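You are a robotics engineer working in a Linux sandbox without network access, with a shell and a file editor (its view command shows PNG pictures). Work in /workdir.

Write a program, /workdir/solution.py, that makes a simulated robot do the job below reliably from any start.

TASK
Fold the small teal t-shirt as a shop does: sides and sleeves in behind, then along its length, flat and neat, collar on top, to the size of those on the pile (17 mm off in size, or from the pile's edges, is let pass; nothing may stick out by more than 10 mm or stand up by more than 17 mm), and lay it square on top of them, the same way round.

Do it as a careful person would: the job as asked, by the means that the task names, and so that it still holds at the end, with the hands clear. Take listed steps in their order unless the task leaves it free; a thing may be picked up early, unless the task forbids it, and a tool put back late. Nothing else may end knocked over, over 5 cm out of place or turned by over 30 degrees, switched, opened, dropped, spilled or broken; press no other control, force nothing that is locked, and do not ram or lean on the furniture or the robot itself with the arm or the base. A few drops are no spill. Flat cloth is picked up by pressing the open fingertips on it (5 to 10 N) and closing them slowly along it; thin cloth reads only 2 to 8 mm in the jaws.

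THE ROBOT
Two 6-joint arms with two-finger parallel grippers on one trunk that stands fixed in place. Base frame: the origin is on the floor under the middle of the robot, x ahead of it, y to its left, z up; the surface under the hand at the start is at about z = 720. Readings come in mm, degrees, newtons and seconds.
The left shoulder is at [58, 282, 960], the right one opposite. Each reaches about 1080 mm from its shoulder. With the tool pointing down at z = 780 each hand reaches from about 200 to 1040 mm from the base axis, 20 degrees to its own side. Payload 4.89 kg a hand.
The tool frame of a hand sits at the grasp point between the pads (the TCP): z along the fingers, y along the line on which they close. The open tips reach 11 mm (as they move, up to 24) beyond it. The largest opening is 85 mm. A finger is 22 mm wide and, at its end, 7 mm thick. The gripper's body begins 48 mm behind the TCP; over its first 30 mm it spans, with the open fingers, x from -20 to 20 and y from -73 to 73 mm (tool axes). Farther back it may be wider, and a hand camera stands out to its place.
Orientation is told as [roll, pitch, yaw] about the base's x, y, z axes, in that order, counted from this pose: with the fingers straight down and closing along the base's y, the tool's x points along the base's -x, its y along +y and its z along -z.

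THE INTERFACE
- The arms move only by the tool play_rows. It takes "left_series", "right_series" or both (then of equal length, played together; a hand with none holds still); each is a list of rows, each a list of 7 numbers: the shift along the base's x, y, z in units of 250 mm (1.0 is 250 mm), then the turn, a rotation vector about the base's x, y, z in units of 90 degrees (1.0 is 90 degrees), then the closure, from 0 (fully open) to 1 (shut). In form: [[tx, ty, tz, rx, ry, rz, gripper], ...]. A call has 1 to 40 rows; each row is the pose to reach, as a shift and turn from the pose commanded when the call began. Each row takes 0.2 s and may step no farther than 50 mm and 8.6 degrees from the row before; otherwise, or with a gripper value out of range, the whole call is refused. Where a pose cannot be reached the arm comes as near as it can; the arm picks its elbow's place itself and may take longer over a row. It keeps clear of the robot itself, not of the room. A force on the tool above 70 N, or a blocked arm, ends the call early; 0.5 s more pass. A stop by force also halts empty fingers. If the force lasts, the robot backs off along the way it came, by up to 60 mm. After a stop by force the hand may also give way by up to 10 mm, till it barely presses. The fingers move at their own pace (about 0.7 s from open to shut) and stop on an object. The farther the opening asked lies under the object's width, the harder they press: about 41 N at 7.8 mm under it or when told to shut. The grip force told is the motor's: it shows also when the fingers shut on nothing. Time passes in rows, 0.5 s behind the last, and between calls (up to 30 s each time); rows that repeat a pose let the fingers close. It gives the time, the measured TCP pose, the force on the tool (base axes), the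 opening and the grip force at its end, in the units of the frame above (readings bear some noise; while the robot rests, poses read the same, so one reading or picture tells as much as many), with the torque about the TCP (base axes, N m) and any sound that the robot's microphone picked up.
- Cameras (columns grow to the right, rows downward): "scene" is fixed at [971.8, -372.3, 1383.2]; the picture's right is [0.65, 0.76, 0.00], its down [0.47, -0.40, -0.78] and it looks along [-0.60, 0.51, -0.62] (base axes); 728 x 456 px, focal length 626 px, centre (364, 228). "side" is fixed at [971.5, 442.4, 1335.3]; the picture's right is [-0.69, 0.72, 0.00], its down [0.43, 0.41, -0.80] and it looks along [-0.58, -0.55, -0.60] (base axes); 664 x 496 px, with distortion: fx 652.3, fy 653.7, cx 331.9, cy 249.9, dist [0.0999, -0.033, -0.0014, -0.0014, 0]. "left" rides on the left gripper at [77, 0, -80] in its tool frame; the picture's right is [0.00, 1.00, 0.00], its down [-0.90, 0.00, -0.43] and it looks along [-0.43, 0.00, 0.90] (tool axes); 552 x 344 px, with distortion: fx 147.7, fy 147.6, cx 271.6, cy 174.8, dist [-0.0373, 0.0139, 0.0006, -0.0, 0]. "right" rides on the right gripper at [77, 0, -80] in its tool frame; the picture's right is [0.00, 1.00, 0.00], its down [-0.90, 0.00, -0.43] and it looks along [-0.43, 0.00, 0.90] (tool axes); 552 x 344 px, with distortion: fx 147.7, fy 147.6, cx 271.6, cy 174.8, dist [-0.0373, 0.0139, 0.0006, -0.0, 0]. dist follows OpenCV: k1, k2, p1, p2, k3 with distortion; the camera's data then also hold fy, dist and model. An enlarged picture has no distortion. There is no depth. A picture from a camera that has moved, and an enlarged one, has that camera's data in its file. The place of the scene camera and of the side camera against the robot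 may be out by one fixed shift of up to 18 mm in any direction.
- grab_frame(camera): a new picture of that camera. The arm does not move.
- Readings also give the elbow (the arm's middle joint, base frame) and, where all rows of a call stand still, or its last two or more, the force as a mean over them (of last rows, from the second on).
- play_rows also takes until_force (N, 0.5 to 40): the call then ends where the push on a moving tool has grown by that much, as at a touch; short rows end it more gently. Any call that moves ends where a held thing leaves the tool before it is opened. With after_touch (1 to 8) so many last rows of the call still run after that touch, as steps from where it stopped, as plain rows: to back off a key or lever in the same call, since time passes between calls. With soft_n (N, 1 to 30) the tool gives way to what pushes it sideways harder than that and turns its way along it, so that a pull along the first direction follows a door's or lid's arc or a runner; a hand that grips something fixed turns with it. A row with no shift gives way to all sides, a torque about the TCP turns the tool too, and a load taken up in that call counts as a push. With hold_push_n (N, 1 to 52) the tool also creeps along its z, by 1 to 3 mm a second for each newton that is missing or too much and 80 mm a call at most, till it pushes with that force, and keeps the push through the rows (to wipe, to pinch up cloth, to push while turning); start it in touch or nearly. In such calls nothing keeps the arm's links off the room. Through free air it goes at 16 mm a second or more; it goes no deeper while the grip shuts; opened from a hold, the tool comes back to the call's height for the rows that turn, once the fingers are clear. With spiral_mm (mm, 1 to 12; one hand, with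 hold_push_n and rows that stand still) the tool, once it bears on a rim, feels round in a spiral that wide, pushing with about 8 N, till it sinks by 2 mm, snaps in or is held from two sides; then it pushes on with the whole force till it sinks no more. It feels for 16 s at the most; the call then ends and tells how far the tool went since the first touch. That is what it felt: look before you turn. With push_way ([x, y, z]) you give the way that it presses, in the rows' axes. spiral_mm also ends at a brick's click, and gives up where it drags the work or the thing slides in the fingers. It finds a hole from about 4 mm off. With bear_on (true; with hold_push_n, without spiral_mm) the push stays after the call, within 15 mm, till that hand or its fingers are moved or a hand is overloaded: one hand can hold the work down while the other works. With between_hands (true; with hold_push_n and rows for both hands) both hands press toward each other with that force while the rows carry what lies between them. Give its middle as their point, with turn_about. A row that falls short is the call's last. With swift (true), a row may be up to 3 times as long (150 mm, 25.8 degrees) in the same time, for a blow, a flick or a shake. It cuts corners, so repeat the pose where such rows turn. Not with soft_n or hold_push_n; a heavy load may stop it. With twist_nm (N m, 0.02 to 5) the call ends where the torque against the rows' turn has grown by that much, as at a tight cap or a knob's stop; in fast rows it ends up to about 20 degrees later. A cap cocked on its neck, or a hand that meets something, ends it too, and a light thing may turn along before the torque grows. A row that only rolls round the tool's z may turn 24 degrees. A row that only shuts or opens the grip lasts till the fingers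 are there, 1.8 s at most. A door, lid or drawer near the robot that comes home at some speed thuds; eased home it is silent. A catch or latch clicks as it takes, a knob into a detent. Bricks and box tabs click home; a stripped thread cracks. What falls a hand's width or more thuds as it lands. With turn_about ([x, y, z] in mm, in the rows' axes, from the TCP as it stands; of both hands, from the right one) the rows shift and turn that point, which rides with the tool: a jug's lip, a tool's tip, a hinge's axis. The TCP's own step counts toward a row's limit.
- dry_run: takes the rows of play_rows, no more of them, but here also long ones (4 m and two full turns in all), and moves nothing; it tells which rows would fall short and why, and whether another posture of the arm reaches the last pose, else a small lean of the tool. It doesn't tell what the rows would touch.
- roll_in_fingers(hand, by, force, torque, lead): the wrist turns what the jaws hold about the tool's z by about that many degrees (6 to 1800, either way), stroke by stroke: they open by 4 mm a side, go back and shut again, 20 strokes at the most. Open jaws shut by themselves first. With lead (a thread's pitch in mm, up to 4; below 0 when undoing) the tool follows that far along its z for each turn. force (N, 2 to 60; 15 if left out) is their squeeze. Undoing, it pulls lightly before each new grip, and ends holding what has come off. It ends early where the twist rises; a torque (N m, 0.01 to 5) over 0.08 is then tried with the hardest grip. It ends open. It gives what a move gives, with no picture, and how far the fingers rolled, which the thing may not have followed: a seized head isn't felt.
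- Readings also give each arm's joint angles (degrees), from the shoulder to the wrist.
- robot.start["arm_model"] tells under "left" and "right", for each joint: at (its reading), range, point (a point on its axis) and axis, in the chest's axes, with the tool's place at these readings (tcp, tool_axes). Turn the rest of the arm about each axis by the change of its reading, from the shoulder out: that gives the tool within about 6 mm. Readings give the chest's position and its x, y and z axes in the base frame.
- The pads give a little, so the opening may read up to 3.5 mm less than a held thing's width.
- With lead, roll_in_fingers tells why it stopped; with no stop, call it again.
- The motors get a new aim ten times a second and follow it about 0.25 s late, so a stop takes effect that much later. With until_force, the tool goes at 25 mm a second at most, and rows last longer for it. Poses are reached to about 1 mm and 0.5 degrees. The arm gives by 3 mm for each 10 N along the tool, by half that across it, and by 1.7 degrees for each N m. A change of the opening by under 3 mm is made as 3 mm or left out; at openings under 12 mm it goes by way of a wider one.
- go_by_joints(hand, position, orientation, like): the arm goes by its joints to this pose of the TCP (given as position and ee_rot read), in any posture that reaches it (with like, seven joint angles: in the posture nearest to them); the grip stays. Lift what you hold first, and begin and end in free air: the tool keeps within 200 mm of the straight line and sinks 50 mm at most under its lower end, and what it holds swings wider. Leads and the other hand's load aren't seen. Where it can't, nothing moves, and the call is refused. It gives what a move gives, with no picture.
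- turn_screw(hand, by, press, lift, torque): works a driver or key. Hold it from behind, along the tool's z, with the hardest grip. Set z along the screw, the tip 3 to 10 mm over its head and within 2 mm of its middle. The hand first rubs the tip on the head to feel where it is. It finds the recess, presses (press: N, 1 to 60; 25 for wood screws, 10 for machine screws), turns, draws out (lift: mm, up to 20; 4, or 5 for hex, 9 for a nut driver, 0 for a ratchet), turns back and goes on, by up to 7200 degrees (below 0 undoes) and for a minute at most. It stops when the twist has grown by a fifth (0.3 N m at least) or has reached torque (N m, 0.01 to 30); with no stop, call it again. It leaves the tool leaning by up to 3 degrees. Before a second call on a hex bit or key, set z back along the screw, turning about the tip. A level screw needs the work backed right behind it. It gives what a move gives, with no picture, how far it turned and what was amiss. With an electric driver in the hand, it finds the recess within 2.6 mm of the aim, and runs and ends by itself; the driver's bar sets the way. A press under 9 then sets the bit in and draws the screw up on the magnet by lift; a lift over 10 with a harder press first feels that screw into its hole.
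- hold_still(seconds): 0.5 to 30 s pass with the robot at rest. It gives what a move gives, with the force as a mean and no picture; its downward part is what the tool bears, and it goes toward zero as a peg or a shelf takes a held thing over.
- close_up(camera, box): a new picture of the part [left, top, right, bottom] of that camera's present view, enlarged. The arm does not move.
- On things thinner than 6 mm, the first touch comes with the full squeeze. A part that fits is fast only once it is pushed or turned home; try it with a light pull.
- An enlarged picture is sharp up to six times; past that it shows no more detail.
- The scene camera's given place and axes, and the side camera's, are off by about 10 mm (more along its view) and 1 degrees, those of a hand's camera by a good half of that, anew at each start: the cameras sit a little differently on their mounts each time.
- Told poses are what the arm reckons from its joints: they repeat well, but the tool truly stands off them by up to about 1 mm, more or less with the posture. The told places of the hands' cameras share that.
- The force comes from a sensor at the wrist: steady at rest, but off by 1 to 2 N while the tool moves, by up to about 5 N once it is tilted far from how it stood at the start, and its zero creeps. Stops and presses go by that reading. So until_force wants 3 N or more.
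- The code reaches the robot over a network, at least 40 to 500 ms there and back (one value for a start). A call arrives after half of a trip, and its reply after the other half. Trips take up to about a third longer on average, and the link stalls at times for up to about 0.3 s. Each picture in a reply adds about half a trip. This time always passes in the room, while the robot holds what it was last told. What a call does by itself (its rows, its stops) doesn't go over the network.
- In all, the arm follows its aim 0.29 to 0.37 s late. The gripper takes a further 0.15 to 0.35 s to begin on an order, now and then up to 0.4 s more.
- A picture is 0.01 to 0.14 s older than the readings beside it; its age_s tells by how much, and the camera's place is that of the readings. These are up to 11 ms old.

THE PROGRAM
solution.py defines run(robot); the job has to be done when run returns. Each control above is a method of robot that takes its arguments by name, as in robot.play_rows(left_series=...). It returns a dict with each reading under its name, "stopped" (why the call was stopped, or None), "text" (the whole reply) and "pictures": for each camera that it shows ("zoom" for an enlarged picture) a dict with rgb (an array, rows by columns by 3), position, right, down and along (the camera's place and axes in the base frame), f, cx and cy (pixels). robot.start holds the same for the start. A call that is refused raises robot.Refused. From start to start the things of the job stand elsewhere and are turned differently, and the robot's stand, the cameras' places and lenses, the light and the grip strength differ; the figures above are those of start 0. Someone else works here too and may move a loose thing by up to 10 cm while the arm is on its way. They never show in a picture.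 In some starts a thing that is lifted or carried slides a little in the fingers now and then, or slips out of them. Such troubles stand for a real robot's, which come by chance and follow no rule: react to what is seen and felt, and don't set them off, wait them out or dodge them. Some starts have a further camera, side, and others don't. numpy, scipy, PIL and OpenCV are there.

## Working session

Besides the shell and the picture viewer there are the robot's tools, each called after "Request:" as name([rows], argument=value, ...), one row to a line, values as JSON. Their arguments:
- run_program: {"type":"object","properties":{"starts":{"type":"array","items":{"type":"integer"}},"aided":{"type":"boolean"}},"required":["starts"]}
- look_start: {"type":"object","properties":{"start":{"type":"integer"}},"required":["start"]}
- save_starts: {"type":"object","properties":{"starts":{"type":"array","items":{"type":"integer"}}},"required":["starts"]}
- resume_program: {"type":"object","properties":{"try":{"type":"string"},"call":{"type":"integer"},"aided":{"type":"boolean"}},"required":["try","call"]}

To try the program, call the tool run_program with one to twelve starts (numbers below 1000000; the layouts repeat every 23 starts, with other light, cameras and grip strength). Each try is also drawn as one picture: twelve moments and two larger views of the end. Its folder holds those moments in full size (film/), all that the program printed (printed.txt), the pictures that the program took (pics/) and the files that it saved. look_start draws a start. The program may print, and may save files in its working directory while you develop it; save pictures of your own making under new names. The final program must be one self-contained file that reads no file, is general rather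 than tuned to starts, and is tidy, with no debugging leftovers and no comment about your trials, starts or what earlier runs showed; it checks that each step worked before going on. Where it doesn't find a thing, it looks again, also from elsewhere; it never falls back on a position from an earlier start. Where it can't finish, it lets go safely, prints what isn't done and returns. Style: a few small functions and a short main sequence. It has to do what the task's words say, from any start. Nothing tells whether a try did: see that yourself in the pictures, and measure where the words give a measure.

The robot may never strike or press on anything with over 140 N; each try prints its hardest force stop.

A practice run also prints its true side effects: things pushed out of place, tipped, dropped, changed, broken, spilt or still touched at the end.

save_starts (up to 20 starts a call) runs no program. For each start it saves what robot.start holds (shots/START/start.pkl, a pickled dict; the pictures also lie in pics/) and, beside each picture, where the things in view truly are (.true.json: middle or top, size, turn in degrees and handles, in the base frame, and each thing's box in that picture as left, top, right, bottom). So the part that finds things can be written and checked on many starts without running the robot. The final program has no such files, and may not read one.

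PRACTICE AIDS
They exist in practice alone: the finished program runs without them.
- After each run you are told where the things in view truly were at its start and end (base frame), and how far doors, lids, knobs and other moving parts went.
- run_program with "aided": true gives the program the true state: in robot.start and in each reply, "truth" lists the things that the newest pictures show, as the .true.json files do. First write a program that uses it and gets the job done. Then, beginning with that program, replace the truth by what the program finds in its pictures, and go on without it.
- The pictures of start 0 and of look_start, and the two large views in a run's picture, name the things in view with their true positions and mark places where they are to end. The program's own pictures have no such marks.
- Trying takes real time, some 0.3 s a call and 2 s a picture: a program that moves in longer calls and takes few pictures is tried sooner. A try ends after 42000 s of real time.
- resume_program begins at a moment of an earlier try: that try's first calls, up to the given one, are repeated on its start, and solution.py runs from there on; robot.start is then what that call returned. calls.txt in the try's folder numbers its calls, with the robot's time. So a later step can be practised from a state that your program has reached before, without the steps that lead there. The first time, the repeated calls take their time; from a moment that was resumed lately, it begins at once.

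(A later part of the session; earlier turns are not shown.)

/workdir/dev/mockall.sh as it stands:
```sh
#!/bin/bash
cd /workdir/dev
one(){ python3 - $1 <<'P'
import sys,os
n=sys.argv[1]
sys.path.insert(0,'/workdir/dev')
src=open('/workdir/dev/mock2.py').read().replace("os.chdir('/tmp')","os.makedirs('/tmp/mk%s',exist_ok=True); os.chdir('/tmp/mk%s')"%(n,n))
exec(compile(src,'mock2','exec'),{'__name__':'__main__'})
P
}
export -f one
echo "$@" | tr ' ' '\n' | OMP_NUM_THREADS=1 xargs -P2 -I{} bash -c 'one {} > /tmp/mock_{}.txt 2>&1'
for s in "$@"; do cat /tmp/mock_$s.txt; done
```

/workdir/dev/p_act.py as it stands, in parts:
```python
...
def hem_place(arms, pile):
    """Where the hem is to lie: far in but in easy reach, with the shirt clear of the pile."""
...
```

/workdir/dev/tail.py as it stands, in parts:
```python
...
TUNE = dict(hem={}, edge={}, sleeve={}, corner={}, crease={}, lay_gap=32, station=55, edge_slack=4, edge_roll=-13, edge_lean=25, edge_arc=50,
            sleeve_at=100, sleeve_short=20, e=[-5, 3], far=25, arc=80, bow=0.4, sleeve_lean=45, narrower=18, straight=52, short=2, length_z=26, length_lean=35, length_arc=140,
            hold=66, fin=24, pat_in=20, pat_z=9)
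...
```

```bash
cd /workdir/dev; cat mk.sh cmpm.py
python3 sl.py 022 | cut -c1-160; python3 sl.py 023 | cut -c1-160; awk 'length>120' p_base.py | wc -l;  awk 'length>120' p_act.py | wc -l; which flake8 pyflakes black pycodestyle; python3 -m pyflakes --version
```

```text
#!/bin/bash
cd /workdir/dev; python3 - $1 <<'P'
import pickle,os,sys
V={}
if os.path.exists('variants.py'): exec(open('variants.py').read())
K={}
for n,v in V.items():
    s=pickle.load(open(f'/workdir/shots/{n}/start.pkl','rb')); k=tuple(round(x) for h in('left','right') for x in s[h+'_position']); assert k not in K,n; K[k]=v
open('../solution.py','w').write(open('p_base.py').read()+open('p_act.py').read()+open('tail.py').read().replace('#VARIANTS#','VARIANTS = %r'%K)+(open(sys.argv[1]).read() if sys.argv[1:] else ''))
P
python3 -m py_compile ../solution.py && echo built
import re,numpy as np
def rd(f):
    out=[]
    for l in open(f):
        m=re.match(r'(\d+) \[.*?\] (\S+) (.*)',l)
        if m: out.append((m.group(2),{h:np.array(list(map(float,v.split()))) for h,v in re.findall(r'([lr])\[(.*?)\] F',m.group(3))}))
    return out
for n in range(23):
    A,B=rd(f'/tmp/ref/{n}.txt'),rd(f'/tmp/mk{n}/log.txt')
    if len(A)!=len(B): print(n,'len',len(A),len(B)); continue
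    for i,((w,a),(v,b)) in enumerate(zip(A,B)):
        for h in a:
            if h in b and np.abs(a[h]-b[h]).max()>3 and not w.endswith(('approach','let_go')) and (A[i-1][0]!=w or 'stack>stack' in w): print(n,w[-32:],h,a[h].astype(int),b[h].astype(int))
s26 l flat  79 190 | moved 106 181 | pinch 126 166 | t  93  32 ( 88)  25 ( 85)  23 | end  85  85  86  84  77
s28 l flat 105 225 | moved 154 210 | pinch 155 206 | t 107  -9 ( 98) -30 ( 90) -43 | end  82  81  86  84  78
s30 l flat 100 229 | moved 146 215 | pinch 145 210 | t 102 -11 ( 95) -27 ( 89) -37 | end  86  86  88  91  83
s31 l flat 110 230 | moved 160 215 | pinch 153 209 | t 103  -9 ( 98) -30 ( 88) -35 | end  85  84  84  85  80
s32 l flat 101 232 | moved 147 211 | pinch 150 203 | t 103  -4 (105) -37 ( 86) -43 | end  83  83  84  86  87
s34 l flat 107 238 | moved 165 216 | pinch 156 207 | t 101  -9 (100) -33 ( 87) -37 | end  86  82  81  81  77
s35 l flat 110 242 | moved 161 222 | pinch 157 215 | t 108 -13 ( 98) -32 ( 89) -42 | end  84  83  82  83  76
s37 l flat  73 201 | moved 114 194 | pinch 141 176 | t  94  22 ( 89)  15 ( 85)  13 | end  83  84  85  84  84
s38 l flat 119 228 | moved 164 217 | pinch 164 212 | t 120  -8 (112) -47 ( 93) -63 | end  86  81  75  84  81
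s43 l flat 103 216 | moved 144 201 | pinch 145 201 | t 104  -3 ( 97) -24 ( 87) -31 | end  87  88  89  88  81
s44 l flat  89 207 | moved 132 195 | pinch 135 182 | t  92  18 ( 95)   5 ( 86)   2 | end  88  86  86  84  79
s276l flat  98 221 | moved 143 202 | pinch 145 200 | t  98   1 ( 94) -10 ( 88) -15 | end  86  85  84  83  76
s26 r flat  81 211 | moved 121 194 | pinch 135 183 | t  89  12 ( 93)  -2 ( 82)  -2 | end  86  85  84  83  82 | left now  93  91  90  86  75
s28 r flat  86 204 | moved 115 193 | pinch 121 184 | t  81  14 ( 90)   7 ( 85)   5 | end  89  87  89  87  84 | left now  83  83  88  84  76
s30 r flat  76 210 | moved 118 192 | pinch 132 185 | t  85  12 ( 99) -10 ( 82) -11 | end  81  81  83  84  80 | left now  96  94  96  95  85
s31 r flat  80 207 | moved 115 195 | pinch 131 183 | t  90  15 ( 95)   0 ( 83)  -1 | end  84  85  87  84  81 | left now  93  90  88  85  80
s32 r flat  81 210 | moved 114 201 | pinch 134 181 | t  96  14 ( 95)  -4 ( 83)  -5 | end  82  81  84  85  82 | left now  89  89  89  88  85
s34 r flat  83 206 | moved 128 191 | pinch 138 182 | t  87  16 ( 91)   4 ( 83)   3 | end  84  84  88  84  80 | left now  92  88  86  85  79
s35 r flat  78 202 | moved 120 189 | pinch 129 182 | t  79  17 ( 97)   0 ( 83)  -1 | end  83  82  85  88  85 | left now 100  95  90  85  74
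s37 r flat  87 203 | moved 121 205 | pinch 132 194 | t  94   6 ( 93)  -7 ( 82)  -8 | end  82  79  78  82  83 | left now  91  90  89  88  86
s38 r flat  85 205 | moved 108 197 | pinch 125 177 | t  95  25 ( 96)  11 ( 88)   8 | end  85  87  90  89  85 | left now  88  84  79  85  79
s43 r flat  75 182 | moved 108 174 | pinch 130 136 | t  96  56 ( 88)  45 ( 78)  44 | end  78  78  85  86  82 | left now  89  90  92  88  74
s44 r flat  78 204 | moved 124 191 | pinch 135 181 | t  85  10 ( 88)   0 ( 80)   0 | end  79  79  84  83  78 | left now  95  92  90  86  79
s276r flat  87 202 | moved 121 193 | pinch 128 184 | t  83  11 ( 93)  -3 ( 83)  -4 | end  79  82  85  84  83 | left now  94  91  90  87  78
s24 l flat 108 242 | moved 169 229 | pinch 171 222 | t 116 -22 ( 98) -44 ( 87) -52 | end  84  83  80  83  80
s25 l flat  96 226 | moved 147 206 | pinch 152 204 | t 101  -3 (106) -38 ( 91) -53 | end  86  85  84  82  78
s29 l flat 105 233 | moved 163 214 | pinch 164 212 | t 108 -14 (101) -39 ( 88) -49 | end  91  87  83  81  70
s36 l flat 100 223 | moved 151 208 | pinch 152 205 | t 102  -8 ( 87) -14 ( 86) -20 | end  85  84  85  81  72
s39 l flat 112 243 | moved 165 223 | pinch 163 215 | t 114 -13 ( 99) -33 ( 88) -38 | end  88  88  85  83  79
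s40 l flat 102 230 | moved 150 204 | pinch 148 200 | t  99  -4 ( 94) -20 ( 89) -35 | end  87  85  83  83  74
s41 l flat  75 200 | moved 115 195 | pinch 139 179 | t  93  17 ( 89)  11 ( 85)  10 | end  84  81  82  82  73
s42 l flat 105 239 | moved 166 222 | pinch 167 218 | t 113 -20 ( 92) -31 ( 86) -36 | end  85  83  83  83  78
s45 l flat 103 210 | moved 145 199 | pinch 148 197 | t 103   2 ( 93) -11 ( 92) -29 | end  87  84  85  84  78
s64 l flat 107 244 | moved 159 229 | pinch 161 219 | t 112 -22 ( 92) -35 ( 90) -49 | end  79  80  83  81  72
s66 l flat 103 231 | moved 147 215 | pinch 152 209 | t 101 -11 (108) -47 ( 92) -65 | end  77  78  78  79  76
s24 r flat  80 198 | moved 121 180 | pinch 127 170 | t  82  26 ( 95)  10 ( 86)   6 | end  88  89  89  89  85 | left now  90  87  84  84  76
s25 r flat 108 172 | moved 113 162 | pinch 126 147 | t  95  47 ( 90)  36 ( 81)  36 | end  88  90  90  88  82 | left now  88  87  84  80  74
s29 r flat  85 203 | moved 130 183 | pinch 136 171 | t  80  17 ( 88)   5 ( 82)   0 | end  80  80  84  80  78 | left now  91  87  85  83  70
s36 r flat  78 202 | moved 119 188 | pinch 125 177 | t  81  17 ( 87)  10 ( 83)   9 | end  81  84  86  88  79 | left now  88  88  87  81  71
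s39 r flat  81 203 | moved 125 182 | pinch 132 170 | t  85  27 ( 90)  17 ( 90)   4 | end  87  85  87  81  76 | left now  88  88  85  84  79
s40 r flat  72 201 | moved 114 183 | pinch 126 173 | t  79  20 ( 92)   5 ( 83)   3 | end  84  82  80  76  65 | left now  91  91  91  91  86
s41 r flat  83 208 | moved 127 191 | pinch 123 180 | t  73  14 ( 89)   8 ( 84)   4 | end  85  86  85  85  76 | left now  90  87  86  82  73
s42 r flat  91 209 | moved 135 189 | pinch 141 180 | t  84  14 ( 96)  -4 ( 82)  -5 | end  82  82  82  80  74 | left now  93  87  88  87  82
s45 r flat  90 209 | moved 124 197 | pinch 134 185 | t  91  14 ( 91)   4 ( 87)   0 | end  86  85  86  86  83 | left now  89  86  87  84  78
s64 r flat  99 219 | moved 141 200 | pinch 134 193 | t  83   4 ( 94) -12 ( 84) -14 | end  82  81  82  82  74 | left now  79  80  85  83  74
s66 r flat  83 205 | moved 118 199 | pinch 138 175 | t  94  27 (103)   2 ( 89)  -3 | end  86  80  83  79  67 | left now  79  80  80  79  74
7
26which: no flake8 in (/usr/local/sbin:/usr/local/bin:/usr/sbin:/usr/bin:/sbin:/bin)
which: no pyflakes in (/usr/local/sbin:/usr/local/bin:/usr/sbin:/usr/bin:/sbin:/bin)
which: no black in (/usr/local/sbin:/usr/local/bin:/usr/sbin:/usr/bin:/sbin:/bin)
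which: no pycodestyle in (/usr/local/sbin:/usr/local/bin:/usr/sbin:/usr/bin:/sbin:/bin)
python3.13: No module named pyflakes
```

```bash
cd /workdir/dev; ./mk.sh; time ./mockall.sh $(seq 0 22) > /tmp/mock_ref.txt 2>&1; mkdir -p /tmp/ref; for n in $(seq 0 22); do cp /tmp/mk$n/log.txt /tmp/ref/$n.txt; done; cut -c1-220 /tmp/mock_ref.txt
```

```text
built
== 0 t 223 calls 129 origin [430. 108.] packet [229. 186.] ['hem_place (450, -10)', 'hold -1 45 0 -14 66 0', 'hold -1 45 0 -14 66 0'] 
== 1 t 220 calls 137 origin [430. 134.] packet [229. 186.] ['hem_place (480, 0)', 'hold -10 45 0 -20 66 0', 'hold -10 45 0 -20 66 0'] 
   113 fold>fold_length>let_go {'chest left': (18, 3)}
   114 fold_length>look>view_from>approach {'chest left': (18, 0)}
== 2 t 221 calls 135 origin [430.  95.] packet [229. 186.] ['hem_place (470, 0)', 'hold -4 45 0 -14 66 0', 'hold -4 45 0 -14 66 0'] 
   111 fold>fold_length>let_go {'chest left': (18, 1)}
   112 fold_length>look>view_from>approach {'chest left': (18, 0)}
== 3 t 222 calls 131 origin [430.  94.] packet [229. 186.] ['hem_place (450, 0)', 'hold -4 45 0 -14 66 0', 'hold -4 45 0 -14 66 0'] 
== 4 t 224 calls 130 origin [430. 134.] packet [229. 186.] ['hem_place (430, 0)', 'hold 5 45 0 -29 78 0', 'hold 5 45 0 -29 78 0'] 
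   47 spread>turn_by_hem>view_from>approach {'arms54': (14, 13)}
== 5 t 224 calls 130 origin [430. 134.] packet [229. 186.] ['hem_place (430, -30)', 'hold 5 45 0 -8 66 0', 'hold 5 45 0 -8 66 0'] 
   107 fold>fold_length>let_go {'chest left': (19, 1)}
   108 fold_length>look>view_from>approach {'chest left': (19, 0)}
== 6 t 226 calls 131 origin [430. 134.] packet [229. 186.] ['hem_place (430, -20)', 'hold -1 45 0 -11 66 0', 'hold -1 45 0 -11 66 0'] 
   116 stack>stack {'wall right 1': (18, 13)}
== 7 t 227 calls 130 origin [430. 134.] packet [229. 186.] ['hem_place (410, -10)', 'hold 5 45 0 -14 66 0', 'hold 5 45 0 -14 66 0'] 
== 8 t 225 calls 131 origin [430. 123.] packet [229. 186.] ['hem_place (430, -10)', 'hold -16 45 0 -26 66 0', 'hold -16 45 0 -26 66 0'] 
   106 turn_over {'chest left': (18, 16)}
   107 fold>fold_length>let_go {'chest left': (13, 3)}
   108 fold_length>look>view_from>approach {'chest left': (16, 0)}
   116 stack>stack {'wall right 1': (14, 20)}
   124 pat>_stereo>view_from>approach {'wall right 1': (13, 3)}
   126 pat>_stereo>view_from>approach {'wall right 1': (13, 0)}
== 9 t 248 calls 138 origin [430. 125.] packet [229. 186.] ['hem_place (390, -80)', 'hold -8 45 29 -18 66 0', 'hold -8 45 8 -18 66 0'] 
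   131 pat>_stereo>view_from>approach {'wall right 1': (5, 5)}
   133 pat>_stereo>view_from>approach {'wall right 1': (9, 0)}
== 10 t 164 calls 82 origin [430. 116.] packet [439. 486.] ['hem_place (390, 0)', ' Not done: the left hand does not reach the cloth'] 
== 11 t 230 calls 148 origin [430. 134.] packet [229. 186.] ['hem_place (480, 0)', 'hold 5 45 0 -29 78 49', 'hold 5 45 0 -29 78 7'] 
   118 fold>fold_length>let_go {'chest right': (15, 2)}
   119 fold_length>look>view_from>approach {'chest right': (18, 0)}
== 12 t 225 calls 131 origin [430. 122.] packet [229. 186.] ['hem_place (430, -40)', 'hold -7 45 0 -17 66 0', 'hold -7 45 0 -17 66 0'] 
== 13 t 240 calls 138 origin [430. 134.] packet [229. 186.] ['hem_place (390, -60)', 'hold -10 45 35 -20 66 0', 'hold -10 45 17 -20 66 0'] 
   123 stack>stack {'arms53': (13, 31)}
   126 stack>stack>let_go {'arms53': (10, 2)}
   127 pat>pat {'arms53': (18, 0)}
== 14 t 223 calls 135 origin [430. 113.] packet [229. 186.] ['hem_place (470, -10)', 'hold -10 45 0 -20 66 0', 'hold -10 45 0 -20 66 0'] 
   111 fold>fold_length>let_go {'chest left': (17, 1)}
   112 fold_length>look>view_from>approach {'chest left': (18, 0)}
== 15 t 249 calls 138 origin [430. 134.] packet [229. 186.] ['hem_place (420, 0)', 'hold -6 45 58 -16 66 0', 'hold -6 45 35 -16 66 0'] 
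   21 open_up>take_heap>pinch>approach {'arms43': (13, 20)}
   24 hang_and_lay {'arms43': (16, 4)}
   40 spread>look>view_from>approach {'wall right 1': (16, 8)}
   113 bring_in_reach>slid>slide_pile {'wall right 1': (17, 2)}
   114 bring_in_reach>slid>slide_pile {'wall right 1': (14, 3)}
   115 bring_in_reach>slid>slide_pile {'wall right 1': (15, 0)}
   123 stack>stack {'wall right 1': (15, 12)}
   131 pat>_stereo>view_from>approach {'wall right 1': (17, 3)}
   133 pat>_stereo>view_from>approach {'wall right 1': (17, 0)}
== 16 t 224 calls 131 origin [430. 134.] packet [229. 186.] ['hem_place (430, -20)', 'hold -16 45 0 -26 66 0', 'hold -16 45 0 -26 66 0'] 
   107 fold>fold_length>let_go {'chest left': (18, 1)}
   108 fold_length>look>view_from>approach {'chest left': (18, 0)}
== 17 t 218 calls 137 origin [430. 134.] packet [229. 186.] ['hem_place (410, 0)', 'hold 5 45 0 -11 66 0', 'hold 5 45 0 -11 66 0'] 
   51 spread>turn_by_hem>view_from>approach {'arms45': (17, 13)}
   112 turn_over {'chest right': (18, 14)}
   113 fold>fold_length>let_go {'chest right': (17, 5)}
   114 fold_length>look>view_from>approach {'chest right': (17, 0)}
== 18 t 258 calls 151 origin [430. 134.] packet [229. 186.] ['hem_place (390, 0)', 'hold 5 3 0 -26 78 65', 'hold 5 3 0 -26 78 23'] 
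   24 hang_and_lay {'chest right': (16, 10)}
   25 hang_and_lay {'chest right': (15, 2)}
   31 hang_and_lay {'chest right': (18, 0)}
   39 hang_and_lay {'chest right': (18, 16)}
   40 hang_and_lay {'chest right': (14, 1)}
   62 hang_and_lay {'chest right': (14, 4)}
   63 hang_and_lay {'chest right': (14, 4)}
   69 hang_and_lay {'chest right': (14, 0)}
   90 fold_sides>fold_side>fold_side>let_go {'arms30': (13, 5)}
   118 turn_over {'chest right': (13, 10)}
   119 fold>fold_length>let_go {'chest right': (16, 1)}
   120 fold_length>look>view_from>approach {'chest right': (17, 0)}
   139 stack>stack>let_go {'arms60': (17, 5)}
== 19 t 231 calls 138 origin [430. 100.] packet [229. 186.] ['hem_place (480, 0)', 'hold -4 45 0 -29 78 42', 'hold 5 45 0 -29 78 0'] 
   47 spread>turn_by_hem>view_from>approach {'arms35': (17, 12), 'arms45': (13, 13)}
== 20 t 228 calls 131 origin [430. 134.] packet [229. 186.] ['hem_place (390, 0)', 'hold 5 45 0 -5 66 0', 'hold 5 45 0 -5 66 0'] 
== 21 t 219 calls 136 origin [430. 134.] packet [229. 186.] ['hem_place (480, 0)', 'hold 5 45 0 -8 66 0', 'hold 5 45 0 -8 66 0'] 
   112 fold>fold_length>let_go {'chest left': (18, 3)}
   113 fold_length>look>view_from>approach {'chest left': (18, 0)}
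== 22 t 223 calls 131 origin [430.  98.] packet [229. 186.] ['hem_place (430, -10)', 'hold -7 45 0 -17 66 0', 'hold -7 45 0 -17 66 0'] 
   47 spread>turn_by_hem>view_from>approach {'arms54': (17, 13)}
real	1m48.675s
user	3m8.032s
sys	0m3.082s
```

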